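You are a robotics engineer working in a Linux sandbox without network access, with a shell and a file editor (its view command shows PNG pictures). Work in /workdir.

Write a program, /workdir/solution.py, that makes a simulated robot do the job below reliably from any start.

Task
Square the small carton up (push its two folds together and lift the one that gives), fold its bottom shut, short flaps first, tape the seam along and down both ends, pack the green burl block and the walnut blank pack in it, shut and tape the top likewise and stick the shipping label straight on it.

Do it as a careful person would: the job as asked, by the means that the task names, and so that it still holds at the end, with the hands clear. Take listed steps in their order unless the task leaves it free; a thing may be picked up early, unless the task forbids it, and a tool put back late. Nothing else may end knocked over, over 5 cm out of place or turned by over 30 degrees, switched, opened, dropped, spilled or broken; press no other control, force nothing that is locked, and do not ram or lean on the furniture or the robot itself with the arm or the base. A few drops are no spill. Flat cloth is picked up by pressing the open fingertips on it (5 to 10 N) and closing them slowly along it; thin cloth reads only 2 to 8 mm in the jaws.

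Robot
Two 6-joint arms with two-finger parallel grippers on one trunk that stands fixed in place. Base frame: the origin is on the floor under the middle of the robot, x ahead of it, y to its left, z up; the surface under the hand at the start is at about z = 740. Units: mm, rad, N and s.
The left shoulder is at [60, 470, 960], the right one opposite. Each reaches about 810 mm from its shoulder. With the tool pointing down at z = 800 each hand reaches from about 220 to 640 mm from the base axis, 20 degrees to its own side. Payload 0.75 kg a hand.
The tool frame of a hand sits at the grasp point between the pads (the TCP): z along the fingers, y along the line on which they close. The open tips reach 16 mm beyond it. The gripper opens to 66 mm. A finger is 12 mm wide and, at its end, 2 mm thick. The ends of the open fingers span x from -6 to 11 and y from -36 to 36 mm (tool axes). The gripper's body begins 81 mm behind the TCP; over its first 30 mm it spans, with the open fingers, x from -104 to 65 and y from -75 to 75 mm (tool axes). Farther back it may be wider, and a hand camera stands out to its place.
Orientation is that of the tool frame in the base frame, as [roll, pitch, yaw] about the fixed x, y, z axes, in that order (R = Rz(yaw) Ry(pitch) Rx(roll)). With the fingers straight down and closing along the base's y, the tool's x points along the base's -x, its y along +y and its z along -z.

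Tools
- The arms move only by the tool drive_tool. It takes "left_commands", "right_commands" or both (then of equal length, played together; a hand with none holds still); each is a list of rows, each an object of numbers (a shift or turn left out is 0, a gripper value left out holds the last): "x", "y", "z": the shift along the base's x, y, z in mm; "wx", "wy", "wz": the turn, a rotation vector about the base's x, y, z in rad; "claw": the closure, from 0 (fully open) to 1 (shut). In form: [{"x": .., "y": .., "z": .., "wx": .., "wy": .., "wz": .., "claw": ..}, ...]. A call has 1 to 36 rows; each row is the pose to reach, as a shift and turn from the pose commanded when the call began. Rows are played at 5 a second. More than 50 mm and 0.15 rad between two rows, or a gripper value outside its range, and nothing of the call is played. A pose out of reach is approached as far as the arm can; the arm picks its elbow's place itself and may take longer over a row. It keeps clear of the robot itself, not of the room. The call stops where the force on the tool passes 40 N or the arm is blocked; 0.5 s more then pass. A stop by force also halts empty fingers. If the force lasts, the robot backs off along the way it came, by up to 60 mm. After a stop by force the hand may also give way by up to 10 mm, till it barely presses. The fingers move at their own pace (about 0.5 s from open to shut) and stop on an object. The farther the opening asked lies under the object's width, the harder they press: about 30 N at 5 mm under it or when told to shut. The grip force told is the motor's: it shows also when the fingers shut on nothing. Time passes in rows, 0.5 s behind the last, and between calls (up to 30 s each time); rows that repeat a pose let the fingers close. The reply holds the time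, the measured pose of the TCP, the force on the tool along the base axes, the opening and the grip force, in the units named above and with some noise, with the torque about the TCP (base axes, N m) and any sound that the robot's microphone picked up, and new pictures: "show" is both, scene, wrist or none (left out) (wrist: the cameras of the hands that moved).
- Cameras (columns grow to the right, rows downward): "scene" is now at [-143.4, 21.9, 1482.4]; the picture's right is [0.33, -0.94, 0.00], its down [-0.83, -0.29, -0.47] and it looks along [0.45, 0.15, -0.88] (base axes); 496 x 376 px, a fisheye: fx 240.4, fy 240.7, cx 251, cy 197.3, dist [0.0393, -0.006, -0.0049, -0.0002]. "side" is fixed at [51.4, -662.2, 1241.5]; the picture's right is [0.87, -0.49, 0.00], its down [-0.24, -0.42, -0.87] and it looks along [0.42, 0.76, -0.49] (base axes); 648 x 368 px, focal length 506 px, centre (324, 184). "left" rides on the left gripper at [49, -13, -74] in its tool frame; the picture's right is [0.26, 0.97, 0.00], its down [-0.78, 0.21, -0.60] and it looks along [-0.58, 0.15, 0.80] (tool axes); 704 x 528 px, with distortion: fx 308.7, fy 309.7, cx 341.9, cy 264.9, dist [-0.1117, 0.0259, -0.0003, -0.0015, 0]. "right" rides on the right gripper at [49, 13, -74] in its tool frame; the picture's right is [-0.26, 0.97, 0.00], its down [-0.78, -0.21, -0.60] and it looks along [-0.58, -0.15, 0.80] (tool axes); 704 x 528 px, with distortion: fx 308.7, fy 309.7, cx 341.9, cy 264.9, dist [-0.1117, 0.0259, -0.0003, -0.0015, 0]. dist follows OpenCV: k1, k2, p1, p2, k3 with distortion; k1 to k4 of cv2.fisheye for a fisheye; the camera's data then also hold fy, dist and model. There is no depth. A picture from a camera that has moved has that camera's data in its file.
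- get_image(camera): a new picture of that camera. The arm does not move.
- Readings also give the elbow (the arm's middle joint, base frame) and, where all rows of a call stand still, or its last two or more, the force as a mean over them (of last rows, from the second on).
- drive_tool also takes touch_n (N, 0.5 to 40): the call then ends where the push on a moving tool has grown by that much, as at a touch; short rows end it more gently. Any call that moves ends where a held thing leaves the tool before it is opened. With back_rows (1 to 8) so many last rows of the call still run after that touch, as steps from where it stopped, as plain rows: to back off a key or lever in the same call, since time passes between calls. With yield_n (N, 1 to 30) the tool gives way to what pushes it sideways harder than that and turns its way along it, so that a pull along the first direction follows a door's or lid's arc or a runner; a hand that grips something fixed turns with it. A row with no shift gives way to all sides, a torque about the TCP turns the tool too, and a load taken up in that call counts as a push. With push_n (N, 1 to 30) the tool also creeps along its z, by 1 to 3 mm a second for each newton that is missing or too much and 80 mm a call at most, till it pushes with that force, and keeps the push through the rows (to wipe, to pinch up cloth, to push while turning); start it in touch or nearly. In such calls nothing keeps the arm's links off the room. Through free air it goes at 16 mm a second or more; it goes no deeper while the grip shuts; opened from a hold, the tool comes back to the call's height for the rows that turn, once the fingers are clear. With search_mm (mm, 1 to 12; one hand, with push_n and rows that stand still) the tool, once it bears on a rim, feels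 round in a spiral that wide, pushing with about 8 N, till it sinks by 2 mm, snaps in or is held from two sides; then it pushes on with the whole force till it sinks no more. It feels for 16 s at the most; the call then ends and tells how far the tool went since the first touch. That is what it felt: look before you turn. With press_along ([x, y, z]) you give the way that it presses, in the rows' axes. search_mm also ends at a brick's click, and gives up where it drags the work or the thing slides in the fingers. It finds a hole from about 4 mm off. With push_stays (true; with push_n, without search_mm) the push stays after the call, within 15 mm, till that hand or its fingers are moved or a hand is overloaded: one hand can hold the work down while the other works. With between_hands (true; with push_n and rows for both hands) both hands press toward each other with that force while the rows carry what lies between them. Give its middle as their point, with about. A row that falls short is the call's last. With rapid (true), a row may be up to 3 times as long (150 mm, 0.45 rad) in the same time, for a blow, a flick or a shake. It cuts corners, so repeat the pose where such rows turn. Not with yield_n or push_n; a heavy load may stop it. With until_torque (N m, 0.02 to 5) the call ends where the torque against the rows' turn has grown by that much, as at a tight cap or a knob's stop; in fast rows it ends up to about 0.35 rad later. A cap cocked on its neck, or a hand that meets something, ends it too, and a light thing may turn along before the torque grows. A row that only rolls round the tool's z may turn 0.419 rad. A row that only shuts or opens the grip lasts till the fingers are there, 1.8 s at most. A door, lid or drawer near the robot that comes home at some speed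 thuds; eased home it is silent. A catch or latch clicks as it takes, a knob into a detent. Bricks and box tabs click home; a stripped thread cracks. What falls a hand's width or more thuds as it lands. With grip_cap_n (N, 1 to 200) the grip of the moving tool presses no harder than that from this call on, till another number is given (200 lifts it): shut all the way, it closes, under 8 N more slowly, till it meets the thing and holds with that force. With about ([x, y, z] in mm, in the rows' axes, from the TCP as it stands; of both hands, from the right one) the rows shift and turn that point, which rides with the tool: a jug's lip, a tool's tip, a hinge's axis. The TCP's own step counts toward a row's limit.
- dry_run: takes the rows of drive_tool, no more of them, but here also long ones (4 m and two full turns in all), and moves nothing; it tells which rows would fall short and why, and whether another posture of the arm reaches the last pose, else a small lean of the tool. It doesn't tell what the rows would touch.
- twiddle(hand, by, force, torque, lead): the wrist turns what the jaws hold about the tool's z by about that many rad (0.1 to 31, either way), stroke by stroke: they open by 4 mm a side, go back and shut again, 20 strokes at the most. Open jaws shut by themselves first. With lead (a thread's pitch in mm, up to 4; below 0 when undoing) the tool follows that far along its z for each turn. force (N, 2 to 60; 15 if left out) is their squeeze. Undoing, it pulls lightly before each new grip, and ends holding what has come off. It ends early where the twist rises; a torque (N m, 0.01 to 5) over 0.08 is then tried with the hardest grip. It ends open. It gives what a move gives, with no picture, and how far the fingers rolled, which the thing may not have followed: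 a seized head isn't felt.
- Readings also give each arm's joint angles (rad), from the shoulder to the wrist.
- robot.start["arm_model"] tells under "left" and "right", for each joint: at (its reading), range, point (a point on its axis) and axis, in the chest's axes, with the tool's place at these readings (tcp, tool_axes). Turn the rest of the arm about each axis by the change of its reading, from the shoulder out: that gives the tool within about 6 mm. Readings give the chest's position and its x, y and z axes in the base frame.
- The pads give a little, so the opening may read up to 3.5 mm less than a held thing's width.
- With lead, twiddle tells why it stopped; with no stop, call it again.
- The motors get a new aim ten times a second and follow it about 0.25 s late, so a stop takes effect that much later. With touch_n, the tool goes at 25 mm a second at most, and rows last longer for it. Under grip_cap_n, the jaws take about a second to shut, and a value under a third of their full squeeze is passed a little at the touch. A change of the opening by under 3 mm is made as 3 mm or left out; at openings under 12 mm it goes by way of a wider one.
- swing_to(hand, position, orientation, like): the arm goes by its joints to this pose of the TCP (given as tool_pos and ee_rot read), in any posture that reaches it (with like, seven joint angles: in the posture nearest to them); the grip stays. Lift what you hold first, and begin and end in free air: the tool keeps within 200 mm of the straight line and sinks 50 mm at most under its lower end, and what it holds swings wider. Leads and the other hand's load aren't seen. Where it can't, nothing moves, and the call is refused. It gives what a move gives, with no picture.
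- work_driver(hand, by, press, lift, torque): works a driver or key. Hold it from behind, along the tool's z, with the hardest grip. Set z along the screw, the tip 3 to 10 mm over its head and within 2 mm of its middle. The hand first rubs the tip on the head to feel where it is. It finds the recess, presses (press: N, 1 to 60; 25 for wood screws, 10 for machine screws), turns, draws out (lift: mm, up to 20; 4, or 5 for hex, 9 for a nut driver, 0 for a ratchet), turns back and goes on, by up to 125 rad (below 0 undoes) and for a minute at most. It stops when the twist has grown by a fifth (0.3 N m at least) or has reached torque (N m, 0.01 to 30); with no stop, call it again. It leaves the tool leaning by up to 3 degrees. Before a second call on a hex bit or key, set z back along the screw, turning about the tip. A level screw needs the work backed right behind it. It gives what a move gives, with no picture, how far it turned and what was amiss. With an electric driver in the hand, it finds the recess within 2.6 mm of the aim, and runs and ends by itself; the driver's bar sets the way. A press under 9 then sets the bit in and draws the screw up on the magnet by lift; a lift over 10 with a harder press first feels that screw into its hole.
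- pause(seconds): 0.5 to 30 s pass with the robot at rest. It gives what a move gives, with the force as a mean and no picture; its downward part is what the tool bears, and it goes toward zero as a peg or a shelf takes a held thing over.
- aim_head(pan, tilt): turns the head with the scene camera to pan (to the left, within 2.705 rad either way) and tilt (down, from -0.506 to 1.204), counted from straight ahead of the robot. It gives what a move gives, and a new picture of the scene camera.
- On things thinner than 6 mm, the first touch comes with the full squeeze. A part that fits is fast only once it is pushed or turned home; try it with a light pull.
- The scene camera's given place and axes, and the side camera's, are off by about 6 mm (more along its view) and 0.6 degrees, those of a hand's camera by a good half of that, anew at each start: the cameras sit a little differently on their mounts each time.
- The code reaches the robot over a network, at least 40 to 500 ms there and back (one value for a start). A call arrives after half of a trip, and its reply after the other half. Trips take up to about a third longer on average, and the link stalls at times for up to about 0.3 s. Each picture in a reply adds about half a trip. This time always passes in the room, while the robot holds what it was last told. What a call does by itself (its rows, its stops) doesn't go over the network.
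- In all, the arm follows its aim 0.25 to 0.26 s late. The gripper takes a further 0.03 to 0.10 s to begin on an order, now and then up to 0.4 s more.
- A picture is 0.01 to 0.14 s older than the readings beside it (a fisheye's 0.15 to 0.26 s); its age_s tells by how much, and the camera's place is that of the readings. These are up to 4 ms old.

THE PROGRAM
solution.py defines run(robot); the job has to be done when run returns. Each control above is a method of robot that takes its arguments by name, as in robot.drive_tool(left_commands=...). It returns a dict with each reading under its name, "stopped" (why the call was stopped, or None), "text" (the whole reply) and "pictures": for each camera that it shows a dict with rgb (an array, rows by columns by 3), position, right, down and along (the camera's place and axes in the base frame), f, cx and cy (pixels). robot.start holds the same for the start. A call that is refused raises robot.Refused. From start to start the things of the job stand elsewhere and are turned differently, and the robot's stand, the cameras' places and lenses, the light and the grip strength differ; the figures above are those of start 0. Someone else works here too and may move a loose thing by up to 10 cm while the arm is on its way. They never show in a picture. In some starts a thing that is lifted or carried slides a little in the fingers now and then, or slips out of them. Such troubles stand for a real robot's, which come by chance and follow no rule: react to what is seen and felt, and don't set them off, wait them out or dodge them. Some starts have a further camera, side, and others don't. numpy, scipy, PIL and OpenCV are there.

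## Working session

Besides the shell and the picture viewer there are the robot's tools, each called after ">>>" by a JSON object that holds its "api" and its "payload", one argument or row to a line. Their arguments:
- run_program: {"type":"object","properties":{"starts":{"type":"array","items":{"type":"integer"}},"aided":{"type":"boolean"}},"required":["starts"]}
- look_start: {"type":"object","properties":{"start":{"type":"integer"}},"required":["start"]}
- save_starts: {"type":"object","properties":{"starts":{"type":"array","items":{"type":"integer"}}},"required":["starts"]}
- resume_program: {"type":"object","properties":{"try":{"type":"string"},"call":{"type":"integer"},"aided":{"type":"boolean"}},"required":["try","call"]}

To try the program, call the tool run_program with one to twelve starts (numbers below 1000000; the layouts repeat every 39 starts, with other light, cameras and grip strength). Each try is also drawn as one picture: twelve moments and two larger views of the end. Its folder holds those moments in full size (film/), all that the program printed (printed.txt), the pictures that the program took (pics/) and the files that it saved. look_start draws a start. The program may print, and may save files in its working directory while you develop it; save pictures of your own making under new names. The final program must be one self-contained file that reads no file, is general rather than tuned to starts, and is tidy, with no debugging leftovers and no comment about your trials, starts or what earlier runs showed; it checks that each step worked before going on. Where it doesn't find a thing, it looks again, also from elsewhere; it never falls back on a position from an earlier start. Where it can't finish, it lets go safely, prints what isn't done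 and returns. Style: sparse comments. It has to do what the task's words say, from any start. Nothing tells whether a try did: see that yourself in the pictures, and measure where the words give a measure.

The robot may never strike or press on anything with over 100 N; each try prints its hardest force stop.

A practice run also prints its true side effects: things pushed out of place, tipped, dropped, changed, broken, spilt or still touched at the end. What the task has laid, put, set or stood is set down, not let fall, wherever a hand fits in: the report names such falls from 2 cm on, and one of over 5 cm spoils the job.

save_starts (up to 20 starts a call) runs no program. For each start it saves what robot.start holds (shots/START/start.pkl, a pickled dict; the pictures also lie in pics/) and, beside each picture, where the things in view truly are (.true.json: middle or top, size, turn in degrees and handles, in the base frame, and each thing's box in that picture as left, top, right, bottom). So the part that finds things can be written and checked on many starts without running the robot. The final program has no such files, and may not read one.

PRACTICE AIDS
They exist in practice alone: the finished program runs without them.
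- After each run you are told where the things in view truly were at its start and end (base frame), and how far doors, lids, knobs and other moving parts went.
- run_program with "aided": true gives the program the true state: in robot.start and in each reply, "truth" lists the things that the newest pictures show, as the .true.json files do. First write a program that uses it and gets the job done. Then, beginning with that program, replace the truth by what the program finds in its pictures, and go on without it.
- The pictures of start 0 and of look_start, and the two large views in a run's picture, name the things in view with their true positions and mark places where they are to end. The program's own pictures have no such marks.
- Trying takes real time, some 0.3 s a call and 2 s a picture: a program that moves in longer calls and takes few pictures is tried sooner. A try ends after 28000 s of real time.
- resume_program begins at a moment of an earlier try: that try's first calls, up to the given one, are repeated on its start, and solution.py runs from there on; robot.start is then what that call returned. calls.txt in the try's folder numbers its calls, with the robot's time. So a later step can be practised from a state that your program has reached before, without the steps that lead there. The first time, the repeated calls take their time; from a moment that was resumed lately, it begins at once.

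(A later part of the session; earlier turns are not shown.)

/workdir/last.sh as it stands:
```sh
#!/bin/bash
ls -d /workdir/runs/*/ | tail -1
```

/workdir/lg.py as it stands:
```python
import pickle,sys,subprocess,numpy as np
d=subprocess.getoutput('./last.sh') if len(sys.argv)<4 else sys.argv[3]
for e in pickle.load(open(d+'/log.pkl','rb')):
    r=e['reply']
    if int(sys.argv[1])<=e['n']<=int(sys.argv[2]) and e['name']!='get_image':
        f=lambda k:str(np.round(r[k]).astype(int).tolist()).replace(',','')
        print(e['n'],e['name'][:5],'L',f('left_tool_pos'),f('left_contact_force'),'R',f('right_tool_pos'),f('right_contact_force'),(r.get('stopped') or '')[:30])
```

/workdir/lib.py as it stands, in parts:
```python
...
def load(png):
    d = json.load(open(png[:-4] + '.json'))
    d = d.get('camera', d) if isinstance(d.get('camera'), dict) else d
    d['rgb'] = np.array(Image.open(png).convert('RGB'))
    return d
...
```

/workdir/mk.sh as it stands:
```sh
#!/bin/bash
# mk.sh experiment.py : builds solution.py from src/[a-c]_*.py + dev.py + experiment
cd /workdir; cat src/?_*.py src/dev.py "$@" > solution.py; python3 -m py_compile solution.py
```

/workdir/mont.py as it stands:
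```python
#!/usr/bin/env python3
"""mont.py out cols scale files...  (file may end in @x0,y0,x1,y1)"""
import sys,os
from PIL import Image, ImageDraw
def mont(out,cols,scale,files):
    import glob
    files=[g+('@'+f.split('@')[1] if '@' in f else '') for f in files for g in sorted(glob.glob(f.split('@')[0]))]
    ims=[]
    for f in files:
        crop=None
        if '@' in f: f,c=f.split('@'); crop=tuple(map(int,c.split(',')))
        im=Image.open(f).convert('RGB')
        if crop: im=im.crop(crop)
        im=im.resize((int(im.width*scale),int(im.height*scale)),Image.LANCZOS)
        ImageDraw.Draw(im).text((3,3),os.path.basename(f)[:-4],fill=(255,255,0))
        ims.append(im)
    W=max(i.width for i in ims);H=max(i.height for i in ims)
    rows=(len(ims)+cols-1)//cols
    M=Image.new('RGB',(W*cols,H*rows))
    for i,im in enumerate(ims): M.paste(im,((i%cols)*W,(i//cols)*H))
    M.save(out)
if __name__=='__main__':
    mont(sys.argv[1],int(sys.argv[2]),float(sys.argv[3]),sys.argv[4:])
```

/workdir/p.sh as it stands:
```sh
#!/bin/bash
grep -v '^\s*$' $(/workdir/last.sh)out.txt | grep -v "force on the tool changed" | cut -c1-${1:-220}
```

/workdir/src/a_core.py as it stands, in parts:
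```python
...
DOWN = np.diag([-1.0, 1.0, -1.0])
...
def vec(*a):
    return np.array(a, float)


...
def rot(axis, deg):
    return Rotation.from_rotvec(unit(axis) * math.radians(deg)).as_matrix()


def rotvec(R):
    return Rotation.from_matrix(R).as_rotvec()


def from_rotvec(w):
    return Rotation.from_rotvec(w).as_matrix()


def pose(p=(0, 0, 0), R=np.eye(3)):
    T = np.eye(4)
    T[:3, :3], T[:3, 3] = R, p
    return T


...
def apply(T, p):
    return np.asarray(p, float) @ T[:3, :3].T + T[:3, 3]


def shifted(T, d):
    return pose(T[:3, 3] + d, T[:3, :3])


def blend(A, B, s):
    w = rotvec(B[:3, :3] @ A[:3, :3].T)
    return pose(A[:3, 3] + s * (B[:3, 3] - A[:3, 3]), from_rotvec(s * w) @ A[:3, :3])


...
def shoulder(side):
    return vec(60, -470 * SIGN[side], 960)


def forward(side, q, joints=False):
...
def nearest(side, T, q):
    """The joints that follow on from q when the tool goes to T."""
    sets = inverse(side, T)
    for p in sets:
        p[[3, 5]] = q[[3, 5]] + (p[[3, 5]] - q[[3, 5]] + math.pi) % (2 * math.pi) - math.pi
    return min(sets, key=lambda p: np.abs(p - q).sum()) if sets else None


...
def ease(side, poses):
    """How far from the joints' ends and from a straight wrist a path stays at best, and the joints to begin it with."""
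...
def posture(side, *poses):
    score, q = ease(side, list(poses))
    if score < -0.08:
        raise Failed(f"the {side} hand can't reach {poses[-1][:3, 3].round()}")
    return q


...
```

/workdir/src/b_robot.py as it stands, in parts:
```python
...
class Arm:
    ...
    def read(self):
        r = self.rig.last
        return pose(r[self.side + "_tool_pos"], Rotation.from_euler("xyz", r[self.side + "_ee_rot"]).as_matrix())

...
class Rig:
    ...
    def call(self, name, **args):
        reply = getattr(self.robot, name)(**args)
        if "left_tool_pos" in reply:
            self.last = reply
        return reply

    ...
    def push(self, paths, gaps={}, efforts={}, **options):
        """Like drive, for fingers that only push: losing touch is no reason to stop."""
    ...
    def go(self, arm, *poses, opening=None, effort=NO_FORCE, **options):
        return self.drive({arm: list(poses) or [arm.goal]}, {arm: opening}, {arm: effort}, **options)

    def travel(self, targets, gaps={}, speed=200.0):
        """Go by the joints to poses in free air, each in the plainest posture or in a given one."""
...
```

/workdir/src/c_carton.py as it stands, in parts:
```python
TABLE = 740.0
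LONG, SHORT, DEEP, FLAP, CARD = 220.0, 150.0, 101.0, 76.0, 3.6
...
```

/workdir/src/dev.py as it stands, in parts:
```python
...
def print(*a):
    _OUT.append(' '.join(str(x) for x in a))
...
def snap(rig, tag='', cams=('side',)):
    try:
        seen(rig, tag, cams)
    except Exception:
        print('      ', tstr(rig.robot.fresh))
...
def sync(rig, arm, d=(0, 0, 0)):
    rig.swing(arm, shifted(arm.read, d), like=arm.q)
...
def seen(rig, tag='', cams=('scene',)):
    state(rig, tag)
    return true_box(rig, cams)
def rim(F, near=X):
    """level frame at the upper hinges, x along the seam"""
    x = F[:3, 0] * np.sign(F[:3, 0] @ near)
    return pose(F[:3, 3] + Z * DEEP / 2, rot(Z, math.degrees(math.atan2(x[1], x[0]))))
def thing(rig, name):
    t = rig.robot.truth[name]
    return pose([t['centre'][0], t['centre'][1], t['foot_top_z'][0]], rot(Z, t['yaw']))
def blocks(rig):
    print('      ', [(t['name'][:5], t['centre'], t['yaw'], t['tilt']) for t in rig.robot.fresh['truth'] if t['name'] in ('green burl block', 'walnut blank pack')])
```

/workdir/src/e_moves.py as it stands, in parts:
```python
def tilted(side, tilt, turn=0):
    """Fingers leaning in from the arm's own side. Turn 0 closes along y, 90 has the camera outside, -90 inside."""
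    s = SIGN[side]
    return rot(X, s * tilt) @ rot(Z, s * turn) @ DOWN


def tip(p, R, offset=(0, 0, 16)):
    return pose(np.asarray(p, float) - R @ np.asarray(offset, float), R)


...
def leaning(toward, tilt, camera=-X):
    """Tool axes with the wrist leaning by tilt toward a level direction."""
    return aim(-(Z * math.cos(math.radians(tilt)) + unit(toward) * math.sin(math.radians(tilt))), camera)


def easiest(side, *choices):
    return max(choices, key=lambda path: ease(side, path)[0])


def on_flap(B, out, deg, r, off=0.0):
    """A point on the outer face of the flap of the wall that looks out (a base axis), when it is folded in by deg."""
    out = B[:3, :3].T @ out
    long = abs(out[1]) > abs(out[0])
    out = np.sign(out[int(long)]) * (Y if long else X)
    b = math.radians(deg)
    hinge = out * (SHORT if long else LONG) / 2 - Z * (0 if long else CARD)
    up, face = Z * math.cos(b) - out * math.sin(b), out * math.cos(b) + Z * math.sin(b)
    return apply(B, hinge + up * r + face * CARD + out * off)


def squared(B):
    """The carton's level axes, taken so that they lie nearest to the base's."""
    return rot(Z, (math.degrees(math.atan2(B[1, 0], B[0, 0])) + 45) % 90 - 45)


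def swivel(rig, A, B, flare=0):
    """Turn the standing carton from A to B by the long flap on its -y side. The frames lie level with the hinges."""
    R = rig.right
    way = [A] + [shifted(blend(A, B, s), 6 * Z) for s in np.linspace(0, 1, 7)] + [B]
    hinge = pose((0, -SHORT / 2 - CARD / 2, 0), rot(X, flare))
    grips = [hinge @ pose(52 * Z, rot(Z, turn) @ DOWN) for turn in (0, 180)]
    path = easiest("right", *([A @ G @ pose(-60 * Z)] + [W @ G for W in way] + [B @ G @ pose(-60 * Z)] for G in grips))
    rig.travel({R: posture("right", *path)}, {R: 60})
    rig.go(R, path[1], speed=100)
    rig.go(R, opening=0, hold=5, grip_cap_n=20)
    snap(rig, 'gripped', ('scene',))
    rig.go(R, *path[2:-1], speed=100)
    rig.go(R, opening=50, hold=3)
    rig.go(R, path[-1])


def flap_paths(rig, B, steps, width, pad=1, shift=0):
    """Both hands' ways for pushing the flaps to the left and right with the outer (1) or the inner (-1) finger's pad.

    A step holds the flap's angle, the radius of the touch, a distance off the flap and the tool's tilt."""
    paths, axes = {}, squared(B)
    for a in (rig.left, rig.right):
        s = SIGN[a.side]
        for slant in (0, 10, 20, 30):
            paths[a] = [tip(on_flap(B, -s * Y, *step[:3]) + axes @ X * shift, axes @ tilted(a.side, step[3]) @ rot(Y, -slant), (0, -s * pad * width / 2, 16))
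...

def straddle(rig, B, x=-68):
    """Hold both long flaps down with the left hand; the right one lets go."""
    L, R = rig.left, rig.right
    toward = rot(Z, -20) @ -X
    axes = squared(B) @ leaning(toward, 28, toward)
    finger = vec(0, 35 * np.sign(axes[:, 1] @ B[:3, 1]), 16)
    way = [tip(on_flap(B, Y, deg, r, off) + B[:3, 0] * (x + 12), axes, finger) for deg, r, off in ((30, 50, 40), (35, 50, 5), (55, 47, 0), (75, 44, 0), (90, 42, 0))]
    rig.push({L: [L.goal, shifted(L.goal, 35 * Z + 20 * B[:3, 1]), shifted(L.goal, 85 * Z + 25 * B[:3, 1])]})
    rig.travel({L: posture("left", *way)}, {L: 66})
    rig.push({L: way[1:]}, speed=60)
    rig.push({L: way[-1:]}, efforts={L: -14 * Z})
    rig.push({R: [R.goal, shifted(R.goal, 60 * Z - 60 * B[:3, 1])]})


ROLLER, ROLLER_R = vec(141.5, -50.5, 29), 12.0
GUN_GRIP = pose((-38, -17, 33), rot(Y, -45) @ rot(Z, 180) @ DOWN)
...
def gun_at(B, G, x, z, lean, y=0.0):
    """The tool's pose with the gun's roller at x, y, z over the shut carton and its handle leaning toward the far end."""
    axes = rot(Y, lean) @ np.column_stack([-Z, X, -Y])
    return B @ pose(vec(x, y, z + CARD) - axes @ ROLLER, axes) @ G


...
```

```bash
cd /workdir && python3 - <<'EOF'
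s=open('src/e_moves.py').read()
a=s.index('def on_flap('); b=s.index('def straddle(')
new='''def on_flap(B, out, deg, r, off=0.0):
    """A point on the outer face of the flap that looks out along this axis of the rim B, when it is folded in by deg."""
    b = math.radians(deg)
    hinge = out * SHORT / 2 if out[1] else out * LONG / 2 - Z * CARD
    up, face = Z * math.cos(b) - out * math.sin(b), out * math.cos(b) + Z * math.sin(b)
    return apply(B, hinge + up * r + face * CARD + out * off)


def swivel(rig, A, B, flare=0):
    """Turn the standing carton from A to B by the long flap on its -y side. The frames lie level with the hinges."""
    R = rig.right
    way = [A] + [shifted(blend(A, B, s), 6 * Z) for s in np.linspace(0, 1, 7)] + [B]
    hinge = pose((0, -SHORT / 2 - CARD / 2, 0), rot(X, flare))
    grips = [hinge @ pose(52 * Z, rot(Z, turn) @ DOWN @ rot(Y, slant)) for slant in (0, -20, 20) for turn in (0, 180)]
    path = easiest("right", *([A @ G @ pose(-60 * Z)] + [W @ G for W in way] + [B @ G @ pose(-60 * Z)] for G in grips))
    rig.travel({R: posture("right", *path)}, {R: 60})
    rig.go(R, path[1], speed=100)
    rig.go(R, opening=0, hold=5, grip_cap_n=20)
    snap(rig, 'gripped', ('scene',))
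    rig.go(R, *path[2:-1], speed=100)
    rig.go(R, opening=50, hold=3)
    rig.go(R, path[-1])


def flap_paths(B, left, steps, width, pad=1, slants=(0, 10, 20, 30)):
    """Both hands' ways for pushing two opposite flaps with the outer (1) or the inner (-1) finger's pad.

    A step holds the flap's angle, the radius of the touch, a distance off the flap and the tool's tilt."""
    paths = {}
    for side, out in (("left", left), ("right", -left)):
        way, choices = B[:3, :3] @ out, []
        camera = np.cross(Z, way)
        camera *= np.sign(camera @ (shoulder(side) - B[:3, 3]))
        for slant in slants:
            for c in (camera, -camera):
                axes = [leaning(way, step[3], c) @ rot(Y, -slant) for step in steps]
                finger = vec(0, np.sign(axes[0][:, 1] @ way) * pad * width / 2, 16)
                choices.append([tip(on_flap(B, out, *step[:3]) - c * 0.8 * slant, A, finger) for step, A in zip(steps, axes)])
        paths[side] = easiest(side, *choices)
    return paths


def spread_paths(B):
    steps = [(0, 115, -16, 25), (0, 56, -16, 25)] + [(5 - t, 56, 0, 25 + t / 10) for t in (10, 30, 55, 70, 85)] + [(-45, 60, 0, 32), (-30, 125, 0, 30)]
    return flap_paths(B, Y, steps, 44, -1)


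def short_paths(B):
    steps = ((0, 105, 15, 24), (0, 56, 15, 24), (0, 56, 0, 24), (25, 56, 0, 24), (50, 54, 0, 24), (75, 50, 0, 24),
             (100, 46, 0, 24), (125, 48, 0, 18), (145, 50, 0, 12), (160, 50, 0, 10), (125, 48, 0, 18), (95, 48, 0, 24), (20, 90, 0, 24))
    return flap_paths(B, -X, steps, 36, slants=(10, 15))


def long_paths(B, flare):
    steps = [(-flare, 110, 15, 28), (-flare, 56, 15, 28)] + [(t, 56, 0, 28) for t in np.linspace(-flare, 0, 3)]
    return flap_paths(B, Y, steps + [(25, 56, 0, 30), (50, 52, 0, 36), (72, 46, 0, 42), (92, 40, 0, 44)], 30)


def approach(rig, paths, opening):
    paths = {a: paths[a.side] for a in (rig.left, rig.right)}
    rig.travel({a: posture(a.side, *p) for a, p in paths.items()}, {a: opening for a in paths})
    return paths


def spread_flaps(rig, B):
    paths = approach(rig, spread_paths(B), 44)
    rig.push({a: p[1:-2] for a, p in paths.items()}, speed=80, hold=3)
    snap(rig, 'spread', ('scene',))
    rig.push({a: p[-2:] for a, p in paths.items()})


def fold_short_flaps(rig, B):
    paths = approach(rig, short_paths(B), 36)
    rig.push({a: p[1:5] for a, p in paths.items()}, speed=80)
    snap(rig, 'short50', ('scene',))
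    rig.push({a: p[5:10] for a, p in paths.items()}, speed=80)
    rig.call("pause", seconds=12)
    snap(rig, 'short140', ('scene', 'side'))
    rig.push({a: p[10:] for a, p in paths.items()})


def fold_long_flaps(rig, B, flare=0):
    paths = approach(rig, long_paths(B, flare), 30)
    rig.push({a: p[1:7] for a, p in paths.items()}, speed=80)
    snap(rig, 'long50', ('scene',))
    rig.push({a: p[7:] for a, p in paths.items()}, speed=80)
    rig.push({a: p[-1:] for a, p in paths.items()}, efforts={a: -8 * Z for a in paths}, hold=2)
    snap(rig, 'long90', ('scene', 'side'))


def block_grip(height):
    return pose(Z * (height + 3), leaning(-X, 32, -X))


def packing(B, floor, height):
    """The way down into the carton; the hand leans toward its near end and the block hangs clear of the flap there."""
    G = pose(vec(*apply(B, 22 * X)[:2], floor), B[:3, :3]) @ block_grip(height)
    top = (B[2, 3] + FLAP + 12 - floor) * Z
    return [shifted(G, top - 45 * B[:3, 0]), shifted(G, top - 30 * Z - 45 * B[:3, 0]), shifted(G, 60 * Z - 5 * B[:3, 0]), shifted(G, 15 * Z), shifted(G, -2 * Z)]


def carry_block(rig, A, height, put):
    L = rig.left
    take = easiest("left", *([shifted(G, 90 * Z), G, shifted(G, 120 * Z)] for G in (A @ pose(R=rot(Z, t)) @ block_grip(height) for t in (0, 180))))
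    rig.travel({L: posture("left", *take)}, {L: 66})
    rig.go(L, take[1], speed=100)
    rig.go(L, opening=0, hold=4, grip_cap_n=200)
    snap(rig, 'gripped', ('scene',))
    rig.go(L, take[2], shifted(take[2], (put[0][2, 3] - take[2][2, 3]) * Z + (shoulder("left") - take[2][:3, 3]) * (0.1, 0.1, 0)))
    rig.travel({L: posture("left", *put)})
    snap(rig, 'above', ('scene',))
    rig.go(L, *put[1:-1], speed=100)
    rig.go(L, put[-1], speed=40)
    snap(rig, 'down', ('scene', 'side'))
    rig.go(L, opening=62, hold=2)
    rig.go(L, *put[-2::-1])


'''
s=s[:a]+new+s[b:]
s=s.replace('''def easiest(side, *choices):
    return max(choices, key=lambda path: ease(side, path)[0])''','''def easiest(side, *choices):
    """The first of these paths that the arm follows with ease, or else the least hard one."""
    scores = []
    for path in choices:
        scores.append(ease(side, path)[0])
        if scores[-1] > 0.2:
            break
    return choices[int(np.argmax(scores))]''')
a=s.index('def straddle('); b=s.index('ROLLER, ROLLER_R')
new='''def straddling(B, x=-68):
    toward = B[:3, :3] @ rot(Z, -20) @ -X
    axes = leaning(toward, 28, toward)
    finger = vec(0, 35 * np.sign(axes[:, 1] @ B[:3, 1]), 16)
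    return [tip(on_flap(B, Y, deg, r, off) + B[:3, 0] * (x + 12), axes, finger) for deg, r, off in ((30, 50, 40), (35, 50, 5), (55, 47, 0), (75, 44, 0), (90, 42, 0))]


def straddle(rig, B):
    """Hold both long flaps down with the left hand; the right one lets go."""
    L, R, way = rig.left, rig.right, straddling(B)
    rig.push({L: [L.goal, shifted(L.goal, 35 * Z + 20 * B[:3, 1]), shifted(L.goal, 85 * Z + 25 * B[:3, 1])]})
    rig.travel({L: posture("left", *way)}, {L: 66})
    rig.push({L: way[1:]}, speed=60)
    rig.push({L: way[-1:]}, efforts={L: -14 * Z})
    rig.push({R: [R.goal, shifted(R.goal, 60 * Z - 60 * B[:3, 1])]})


'''
s=s[:a]+new+s[b:]
open('src/e_moves.py','w').write(s)
EOF
cat > t7.py <<'EOF'
for f in ('a_core','c_carton','e_moves'): exec(open('src/%s.py'%f).read())
np.set_printoptions(precision=2, suppress=True, linewidth=200)
def path(B, G=GUN_GRIP):
    P=lambda x,z,l: gun_at(B,G,x,z,l)
    return [P(140,35,5),P(130,-55,12),P(126,20,10),P(0,12,10),P(-100,12,0),P(-130,8,-60),P(-126,-55,-60),P(-135,-60,-26),P(-180,-60,-26),P(-185,40,-25)]
f=lambda e:'%3d'%max(-9,round(e*100))
print('spread short long | pack straddle aside tape')
for top in (845,917):
  for c in ((340,-60),(340,-110),(370,-60),(370,-100),(400,-60),(400,-100)):
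    out=[]
    for yaw in (-25,-35,-45):
        B=pose((*c,top),rot(Z,yaw))
        o=''
        for ps in (spread_paths(B),short_paths(B),long_paths(B,35 if top<900 else 0)):
            o+=''.join(f(ease(a,p)[0]) for a,p in ps.items())+','
        o+='|'+f(ease('left',packing(B,747,34))[0] if top<900 else .3)+f(ease('left',straddling(B))[0])+f(ease('left',[tip(apply(B, (0, 58, 40)), tilted('left', 42, -90))])[0])+f(ease('right',path(B))[0])
        out.append('%d:%s'%(yaw,o))
    print(top,c,'  '.join(out))
EOF
time python3 t7.py
```

```text
spread short long | pack straddle aside tape
845 (340, -60) -25: 29 25, 29 29, 29 25,| 29 29 28 29  -35: 29 30, 30 29, 29 30,| 29 30 28 29  -45: 29 20, 30 29, 29 25,| 29 30 28 11
845 (340, -110) -25: 29 21, 30 29, 29 30,| 10 29 28 29  -35: 29 25, 30 29, 29 24,| 15 30 29 29  -45: 29 25, 30 29, 29 20,| 19 30 29 29
845 (370, -60) -25: 29 28, 30 24, 29 22,| 26 30 28 29  -35: 24 30, 30 29, 29 20,| 29 30 28 29  -45: 29 24, 30 29, 21 25,| 30 30 28 13
845 (370, -100) -25: 25 30, 30 29, 29 25,|  9 30 29 29  -35: 26 23, 30 29, 29 22,| 14 30 29 29  -45: 26 23, 30 29, 27 22,| 17 30 29 29
845 (400, -60) -25: 29 30, 30 -6, 29 29,| 21 30 28 29  -35: 29 28, 30 29, 29 25,| 24 30 28 29  -45: 24 26, 30 29, 29 25,| 26 30 28 15
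845 (400, -100) -25: 29 29, 30 29, 29 27,|  0 30 29 29  -35: 29 25, 30 29, 29 25,|  6 30 29 29  -45: 25 21, 30 29, 28 25,| 10 30 29 29
917 (340, -60) -25: 29 30, 30 29, 29 30,| 30 30 29 29  -35: 29 30, 30 29, 29 30,| 30 30 29 29  -45: 29 30, 30 29, 29 30,| 30 30 29 -9
917 (340, -110) -25: 29 30, 30 29, 29 30,| 30 30 29 29  -35: 29 30, 30 29, 29 30,| 30 30 29 29  -45: 29 30, 30 29, 29 30,| 30 30 29 29
917 (370, -60) -25: 24 30, 30 -9, 23 30,| 30 30 29 29  -35: 26 30, 30 29, 23 30,| 30 30 29 29  -45: 27 30, 30 29, 25 30,| 30 30 29 -9
917 (370, -100) -25: 24 30, 30 29, 24 30,| 30 30 29 29  -35: 29 30, 30 29, 27 30,| 30 30 29 29  -45: 29 30, 30 29, 29 30,| 30 30 29 29
917 (400, -60) -25: 29 30, 30 -9, 29 30,| 30 30 29 29  -35: 29 30, 30 11, 29 30,| 30 30 29 29  -45: 29 30, 30 29, 29 30,| 30 30 29 -9
917 (400, -100) -25: 30 30, 30 -9, 29 29,| 30 30 29 29  -35: 29 30, 30 29, 29 30,| 30 30 29 29  -45: -9 30, 30 29, -9 30,| 30 30 29 29
real	0m2.919s
user	0m2.949s
sys	0m0.080s
```

```bash
cd /workdir && cat > ex/k2.py <<'EOF'
def experiment(rig):
    L, R = rig.left, rig.right
    sync(rig, L, 20 * Z); sync(rig, R)
    rig.go(L, shifted(L.goal, 100 * Y + 100 * Z))
    F, ang = seen(rig, 'start')
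    swivel(rig, rim(F), pose((365, -85, 845), rot(Z, -37)))
    F, ang = seen(rig, 'swivelled')
    spread_flaps(rig, rim(F))
    rig.travel({R: pose((330, -380, 1000), DOWN)})
    F, ang = seen(rig, 'spread')
    floor = TABLE + 2 * CARD
    for name, h in (('green burl block', 34), ('walnut blank pack', 22)):
        carry_block(rig, thing(rig, name), h, packing(rim(F), floor, h))
        floor += h
        F, ang = seen(rig, 'packed', ('scene', 'side')); blocks(rig)
    fold_short_flaps(rig, rim(F))
    F, ang = seen(rig, 'shorts', ('scene', 'side'))
    fold_long_flaps(rig, rim(F), 35)
    F, ang = seen(rig, 'longs', ('scene', 'side'))
    straddle(rig, rim(F))
    F, ang = seen(rig, 'straddled', ('scene', 'side'))
EOF
./mk.sh ex/gunlib.py ex/k2.py; sed -n 232,236p runs/061_start32/calls.txt
```

```text
232 385.4 s drive_tool
233 385.7 s get_image
234 388.4 s drive_tool
235 388.6 s get_image
236 394.3 s drive_tool
```

>>> {"api": "resume_program", "payload": {
  "try": "061_start32",
  "call": 234,
  "aided": true
}}

```text
start 32: the program ran to its end; ended at 473 s after 50 calls; force stops 1, the hardest at 40 N; side effects: none; picture: runs/062_start32/film.png
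truly, at the start (base frame, mm): small carton middle [417.0, -20.0, 742.0], turned -84.0 degrees; green burl block middle [390.0, 190.0, 757.0], turned -5.0 degrees; small carton inside top [373.0, -24.0, 818.0], turned -84.0 degrees; walnut blank pack middle [404.0, 340.0, 751.0], turned 96.0 degrees; shipping label middle [584.0, 305.0, 815.0], turned -118.0 degrees; small carton front bottom flap middle [329.0, -29.0, 742.0], turned to 0.0 degrees (shut 90.0, open 0.0); small carton left bottom flap middle [329.0, 6.0, 748.0], turned to 0.0 degrees (shut 90.0, open 0.0); small carton back bottom flap middle [345.0, -178.0, 751.0], turned to 0.0 degrees (shut 90.0, open 0.0); small carton left wall middle [413.0, 15.0, 748.0], turned to 2.0 degrees (shut 90.0, open 0.0); maple pen blank middle [397.0, 465.0, 785.0], turned -90.0 degrees; small carton back wall middle [433.0, -169.0, 751.0], turned to 178.0 degrees (shut 90.0, open 0.0); maple pen blank middle [397.0, 510.0, 785.0], turned -90.0 degrees; label feeder middle [607.0, 292.0, 777.0], turned -118.0 degrees; blue sealing ring middle [331.0, 481.0, 767.0], turned -90.0 degrees; small carton left top flap middle [498.0, 24.0, 748.0], turned to 0.0 degrees (shut 90.0, open 0.0); small carton front top flap middle [505.0, -10.0, 742.0], turned to 0.0 degrees (shut 90.0, open 0.0)
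truly, at the end (base frame, mm): small carton middle [377.0, -154.0, 792.0], turned 148.0 degrees; green burl block middle [446.0, 148.0, 757.0], turned -5.0 degrees; small carton inside top [417.0, -88.0, 748.0], turned 148.0 degrees; walnut blank pack middle [404.0, 340.0, 751.0], turned 96.0 degrees; shipping label middle [584.0, 305.0, 815.0], turned -118.0 degrees; small carton front top flap middle [377.0, -153.0, 881.0], turned to 1.4 degrees (shut 90.0, open 0.0); small carton right top flap middle [323.0, -29.0, 877.0], turned to 0.2 degrees (shut 90.0, open 0.0); small carton back top flap middle [459.0, -23.0, 881.0], turned to -1.0 degrees (shut 90.0, open 0.0); small carton left top flap middle [512.0, -148.0, 877.0], turned to 0.0 degrees (shut 90.0, open 0.0); small carton right wall middle [323.0, -29.0, 792.0], turned to 90.0 degrees (shut 90.0, open 0.0); small carton back wall middle [458.0, -23.0, 792.0], turned to 90.0 degrees (shut 90.0, open 0.0); small carton right bottom flap middle [355.0, -49.0, 746.0], turned to 89.9 degrees (shut 90.0, open 0.0); small carton front bottom flap middle [397.0, -121.0, 742.0], turned to 90.1 degrees (shut 90.0, open 0.0); small carton left wall middle [512.0, -148.0, 792.0], turned to 90.0 degrees (shut 90.0, open 0.0); small carton back bottom flap middle [438.0, -56.0, 742.0], turned to 90.2 degrees (shut 90.0, open 0.0); small carton left bottom flap middle [480.0, -127.0, 746.0], turned to 89.9 degrees (shut 90.0, open 0.0)
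truly, parts that move: small carton front bottom flap turns from 90 (shut) to 0 (open) degrees: 0 at the start, 0 to 90.2 on the way, 90.1 at the end; small carton left bottom flap turns from 90 (shut) to 0 (open) degrees: 0 at the start, 0 to 90 on the way, 89.9 at the end; small carton back bottom flap turns from 90 (shut) to 0 (open) degrees: 0 at the start, 0 to 90.3 on the way, 90.2 at the end; small carton left wall turns from 90 (shut) to 0 (open) degrees: 2 at the start, 2 to 90 on the way, 90 at the end; small carton back wall turns from 90 (shut) to 0 (open) degrees: 178 at the start, 90 to 178 on the way, 90 at the end; small carton left top flap turns from 90 (shut) to 0 (open) degrees: 0 at the start, 0 to 0 on the way, 0 at the end; small carton front top flap turns from 90 (shut) to 0 (open) degrees: 0 at the start, -1.5 to 1.5 on the way, 1.4 at the end; small carton back top flap turns from 90 (shut) to 0 (open) degrees: 0.2 at the start, -1.5 to 6.2 on the way, -1 at the end
```

```bash
cd /workdir && ./p.sh 200; ls $(./last.sh)pics | grep png | tr '\n' ' '
```

```text
[3 t=392] start | L p[ 361  165 1019] e[-2  1 -4] F[ 3 -1 -2] g50 | R p[ 365 -262  914] e[0 0 0] F[-1  0  0] g50
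      box [ 365 -102  793] x [100  -2   0] z [  0   0 100] ang 90.0 bot 90 90 90 - top 1 0 0 0 n11 res 1.8
[7 t=403] gripped | L p[ 360  166 1019] e[-2  1 -4] F[ 2 -1 -1] g50 | R p[ 364 -178  894] e[ 1  0 -2] F[0 1 2] g2
      box [393 -97 793] x [100  -4   0] z [  0   0 100] ang 90.0 bot 90 90 90 - top -0 0 0 0 n11 res 2.1
[11 t=408] swivelled | L p[ 360  166 1019] e[-2  1 -4] F[ 2 -1 -1] g50 | R p[ 317 -148  952] e[-1 -2 -5] F[ 0  0 -1] g50
      box [385 -96 793] x [ 79 -62   0] z [  0   0 100] ang 90.0 bot 90 90 90 - top -1 0 0 0 n11 res 1.9
[14 t=414] spread | L p[414  29 970] e[-77   8 120] F[-3  2  0] g44 | R p[ 373  -20 1064] e[ 77 206 214] F[1 2 0] g44
      box [385 -96 793] x [ 79 -62   0] z [  0   0 100] ang 90.0 bot 90 90 90 - top -1 0 0 0 n11 res 1.9
[17 t=420] spread | L p[426  25 955] e[-71  -4   3] F[-3  2 -1] g44 | R p[ 359 -162 1067] e[ 29 218  67] F[-2 -2  0] g44
      box [385 -96 793] x [ 79 -62   0] z [  0   0 100] ang 90.0 bot 90 90 90 - top -1 0 0 0 n11 res 1.9
[21 t=428] gripped | L p[393 184 786] e[ 3 -6  9] F[0 0 0] g0 | R p[ 359 -162 1067] e[ 29 218  67] F[-2 -1  0] g44
      box [385 -95 792] x [ 79 -62   0] z [  0  -1 100] ang 90.0 bot - - 90 - top -1 0 0 0 n9 res 1.6
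[24 t=434] above | L p[370 -85 974] e[ 3 -3  5] F[-2  5  0] g0 | R p[ 359 -162 1067] e[ 29 218  67] F[-1 -1  1] g44
      box [385 -96 793] x [ 79 -62   0] z [  0   0 100] ang 90.0 bot 90 90 90 - top -1 0 0 0 n11 res 1.9
  [27] STOPPED stopped in row 3 (left hand): the force on the tool passed its limit at 40 N (the readings are 
[27 t=439] down | L p[ 412 -133  872] e[0 0 0] F[1 1 2] g0 | R p[ 359 -162 1067] e[ 29 218  67] F[0 0 0] g44
      box [ 402 -112  793] x [ 77 -64   0] z [  0   0 100] ang 90.0 bot 90 90 90 90 top -2 0 6 0 n12 res 1.9
[31 t=443] packed | L p[366 -85 974] e[-1 -4  5] F[ 0  0 -1] g62 | R p[ 360 -162 1067] e[ 30 218  67] F[0 1 0] g44
      box [395 -99 793] x [ 77 -64   0] z [  0   0 100] ang 90.0 bot 90 90 90 90 top 1 0 -2 0 n12 res 1.8
       [('green', [446.0, 148.0, 757.0], -5.0, 0), ('walnu', [404.0, 340.0, 751.0], 96.0, 0)]
[36 t=454] gripped | L p[406 335 783] e[ 2 -5 18] F[1 0 2] g0 | R p[ 360 -162 1067] e[ 30 218  67] F[0 0 0] g44
      box [414 -82 792] x [ 87 -50   0] z [  0   0 100] ang 90.0 bot - - - - top 1 0 -1 0 n5 res 0.4
[39 t=462] above | L p[376 -88 972] e[-2 -4 15] F[-2  4  0] g0 | R p[ 360 -162 1067] e[ 30 218  67] F[1 0 0] g44
      box [414 -82 793] x [ 87 -50   0] z [  0   0 100] ang 90.0 bot 90 90 90 90 top 1 0 -1 0 n12 res 1.9
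[42 t=466] down | L p[ 406 -136  864] e[ -6 -23  60] F[-3 -1 21] g0 | R p[ 360 -162 1067] e[ 30 218  67] F[0 1 1] g44
      box [416 -90 799] x [ 87 -49   0] z [ -4  -7 100] ang 90.0 bot 90 90 90 90 top 0 0 -1 0 n12 res 2.0
[46 t=471] packed | L p[379 -88 961] e[ 1 -4  4] F[-1 -1 -1] g62 | R p[ 360 -162 1067] e[ 30 218  67] F[0 0 1] g44
      box [418 -88 793] x [ 85 -53   0] z [  0   0 100] ang 90.0 bot 90 90 90 90 top 1 0 -1 0 n12 res 1.9
       [('green', [446.0, 148.0, 757.0], -5.0, 0), ('walnu', [404.0, 340.0, 751.0], 96.0, 0)]
ion.py", line 363, in travel
    return self.drive(paths, gaps, speed=speed)
           ~~~~~~~~~~^^^^^^^^^^^^^^^^^^^^^^^^^^
  File "solution.py", line 339, in drive
    stop = self.play(commands, gaps, **options)
  File "solution.py", line 310, in play
    reply = self.call("drive_tool", **lists, **options)
  File "solution.py", line 291, in call
    reply = getattr(self.robot, name)(**args)
  File "solution.py", line 767, in g
    r = f(**a)
           ~~~~~~~~~~~~^^
Refused: row 1 steps farther than a row can; nothing moved
288_scene.png 292_scene.png 296_scene.png 299_scene.png 302_scene.png 306_scene.png 309_scene.png 312_scene.png 313_side.png 316_scene.png 317_side.png 321_scene.png 324_scene.png 327_scene.png 328_side.png 331_scene.png 332_side.png 
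```

```bash
cd /workdir && python3 - <<'EOF'
import pickle
L=pickle.load(open('runs/062_start32/log.pkl','rb'))
for e in L:
    if e['n'] in (12,13,15,16):
        r=e['reply']
        print(e['n'],e['name'],[k for k in r if not k.startswith(('left_','right_','chest','truth','time','head','text'))])
        print('   ',[l for l in r['text'].split('\n') if not l.startswith(('left_','right_','chest','truth','time','head'))])
EOF
python3 lg.py 1 17; python3 mont.py v/a.png 3 2 "runs/062_start32/pics/288_scene.png@100,120,320,300" "runs/062_start32/pics/292_scene.png@100,120,320,300" "runs/062_start32/pics/296_scene.png@100,120,320,300" "runs/062_start32/pics/299_scene.png@100,120,320,300"  "runs/062_start32/pics/309_scene.png@100,120,320,300" "runs/062_start32/pics/312_scene.png@100,120,320,300"
```

```text
12 get_image ['stopped', 'taken']
    ['taken']
13 drive_tool ['stopped', 'right hand out of reach, approached as far as the arm can', "left joints allow a turn about the tool's z of", "right joints allow a turn about the tool's z of"]
    ["right hand out of reach, approached as far as the arm can: row 17 (row 17: the arm can't take that pose from this posture; short by 5.0 mm and 0.035 rad)", "left joints allow a turn about the tool's z of: [2.269, -3.665]", "right joints allow a turn about the tool's z of: [3.84, -5.061]"]
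15 get_image ['stopped', 'taken']
    ['taken']
16 drive_tool ['stopped', 'right hand out of reach, approached as far as the arm can', "left joints allow a turn about the tool's z of", "right joints allow a turn about the tool's z of"]
    ["right hand out of reach, approached as far as the arm can: row 1 (row 1: the arm can't take that pose from this posture; short by 32.0 mm and 0.105 rad)", "left joints allow a turn about the tool's z of: [2.443, -3.491]", "right joints allow a turn about the tool's z of: [4.538, -6.283]"]
1 swing L [362 65 916] [0 -1 -2] R [365 -262 915] [1 0 -2] 
2 swing L [361 65 916] [0 -2 -1] R [365 -262 914] [0 -1 0] 
3 drive L [361 165 1019] [3 -1 -2] R [365 -262 914] [-1 0 0] 
5 drive L [360 166 1019] [2 0 0] R [363 -179 951] [-1 -1 -1] 
6 drive L [360 166 1019] [1 0 -1] R [365 -178 895] [0 1 1] 
7 drive L [360 166 1019] [2 -1 -1] R [364 -178 894] [0 1 2] 
9 drive L [360 166 1019] [2 0 0] R [318 -147 895] [0 -1 0] 
10 drive L [360 166 1019] [2 0 -1] R [319 -145 895] [1 0 1] 
11 drive L [360 166 1019] [2 -1 -1] R [317 -148 952] [0 0 -1] 
13 drive L [411 42 975] [-3 2 0] R [373 -18 1064] [2 2 0] 
14 drive L [414 29 970] [-3 2 0] R [373 -20 1064] [1 2 0] 
16 drive L [425 25 955] [-3 2 -1] R [370 -27 1056] [2 4 -1] 
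17 drive L [426 25 955] [-3 2 -1] R [359 -162 1067] [-2 -2 0] 
```

View /workdir/v/a.png

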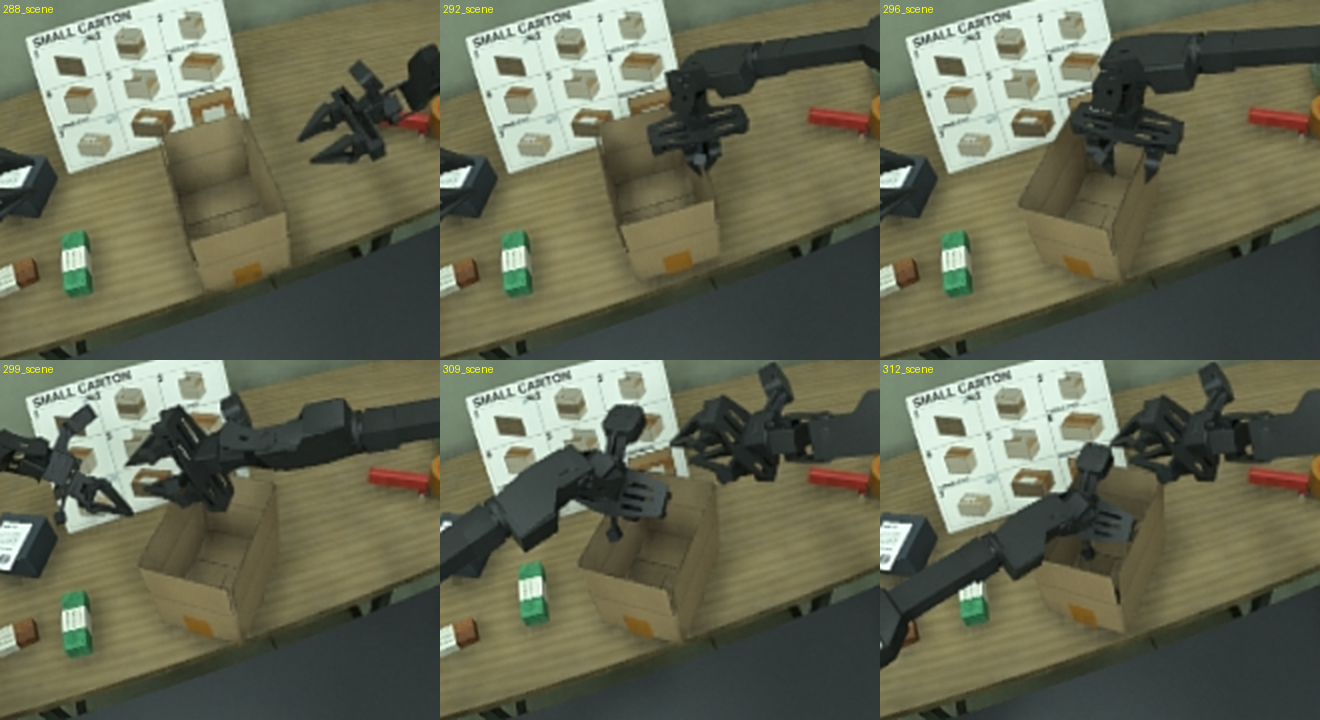

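```bash
cd /workdir && cat > an4.py <<'EOF'
import pickle,glob
for f in ('a_core',): exec(open('src/%s.py'%f).read())
np.set_printoptions(precision=1, suppress=True, linewidth=200)
def jac(side,q):
    T=forward(side,q); J=[]
    for d in np.eye(6)*1e-5:
        U=forward(side,q+d); J.append(np.r_[(U[:3,3]-T[:3,3])/1000,rotvec(U[:3,:3]@T[:3,:3].T)]/1e-5)
    return np.array(J).T
data=[]
for f in sorted(glob.glob('runs/0[3-6]*/log.pkl')):
    cmd={'left':None,'right':None}
    for e in pickle.load(open(f,'rb')):
        r,a=e['reply'],e['args']
        if e['name']=='swing_to':
            cmd[a['hand']]=None if r['stopped'] else pose(a['position'],Rotation.from_euler('xyz',a['orientation']).as_matrix())
            moved=[a['hand']]
        elif e['name']=='drive_tool':
            moved=[s for s in cmd if s+'_commands' in a]
            for s in moved:
                if cmd[s] is None: continue
                w=a[s+'_commands'][-1]
                cmd[s]=pose(cmd[s][:3,3]+[w.get(k,0) for k in 'xyz'],from_rotvec([w.get(k,0) for k in ('wx','wy','wz')])@cmd[s][:3,:3])
                if r['stopped'] or any('reach' in k for k in r) or np.linalg.norm(cmd[s][:3,3]-r[s+'_tool_pos'])>35 or 'push_n' in a or 'yield_n' in a: cmd[s]=None
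            if r['stopped']: cmd={'left':None,'right':None}
        else: continue
        for s in moved:
            if cmd[s] is None: continue
            q=np.delete(r[s+'_joint angles'],2); qc=nearest(s,cmd[s],q)
            T=pose(r[s+'_tool_pos'],Rotation.from_euler('xyz',r[s+'_ee_rot']).as_matrix()); qr=nearest(s,T,q)
            if qc is None or qr is None or abs(q[4])<0.3: continue
            tau=-jac(s,qr).T@np.r_[r[s+'_contact_force'],r[s+'_moment']]
            data.append((f[5:8],e['n'],s,qr,qc-qr,tau,cmd[s]))
print(len(data))
D=np.array([d[4] for d in data]); Tq=np.array([d[5] for d in data]); Q=np.array([d[3] for d in data])
pickle.dump(data,open('cal_cmd.pkl','wb'))
co=[]
for j in range(6):
    A=np.c_[Tq[:,j],np.ones(len(D))]
    c=least_squares(lambda c:A@c-D[:,j],[0.01,0],loss='soft_l1',f_scale=0.002).x
    res=(A@c-D[:,j])*1000; co.append(c)
    print(j,'kp %.1f off %.1f'%(1/c[0],c[1]*1000),'res',np.percentile(np.abs(res),[50,90,99]),'raw',np.percentile(np.abs(D[:,j]-np.median(D[:,j]))*1000,[50,90]))
co=np.array(co)
err=np.array([forward(d[2],d[3]+d[5]*co[:,0]+co[:,1])[:3,3]-d[6][:3,3] for d in data])
print(np.percentile(np.linalg.norm(err,axis=1),[50,90,95,99]))
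EOF
python3 an4.py; python3 - <<'EOF'
import pickle,numpy as np
np.set_printoptions(precision=2,suppress=True)
for e in pickle.load(open('/workdir/runs/062_start32/log.pkl','rb')):
    if e['n'] in (2,5,11,13,14): print(e['n'],np.array(e['reply']['right_joint angles']))
EOF
```

```text
431
0 kp 80.8 off 1.1 res [ 4.3 10.7 15.8] raw [ 5.1 30.2]
1 kp 248.1 off -10.5 res [ 5.3 17.6 26.4] raw [ 7.5 23.1]
2 kp 174.1 off -9.3 res [ 5.  13.4 24.8] raw [ 8.2 19.2]
3 kp 68.6 off 1.2 res [ 3.9 10.8 18.7] raw [ 4.5 16.6]
4 kp 185.1 off 0.2 res [ 4.2 11.9 19.3] raw [ 5.1 12.6]
5 kp 27.9 off 0.2 res [ 4.6 10.3 19.6] raw [ 5.5 12.4]
[ 4.1  9.1 11.8 15.2]
2 [ 0.04  0.36  0.    2.28  1.5   1.36 -2.63]
5 [0.77 0.26 0.   1.59 0.   1.3  0.79]
11 [ 0.9   0.23  0.    1.63 -0.    1.29  1.54]
13 [0.96 0.09 0.   1.86 1.18 0.02 0.34]
14 [0.96 0.09 0.   1.87 1.18 0.02 0.35]
```

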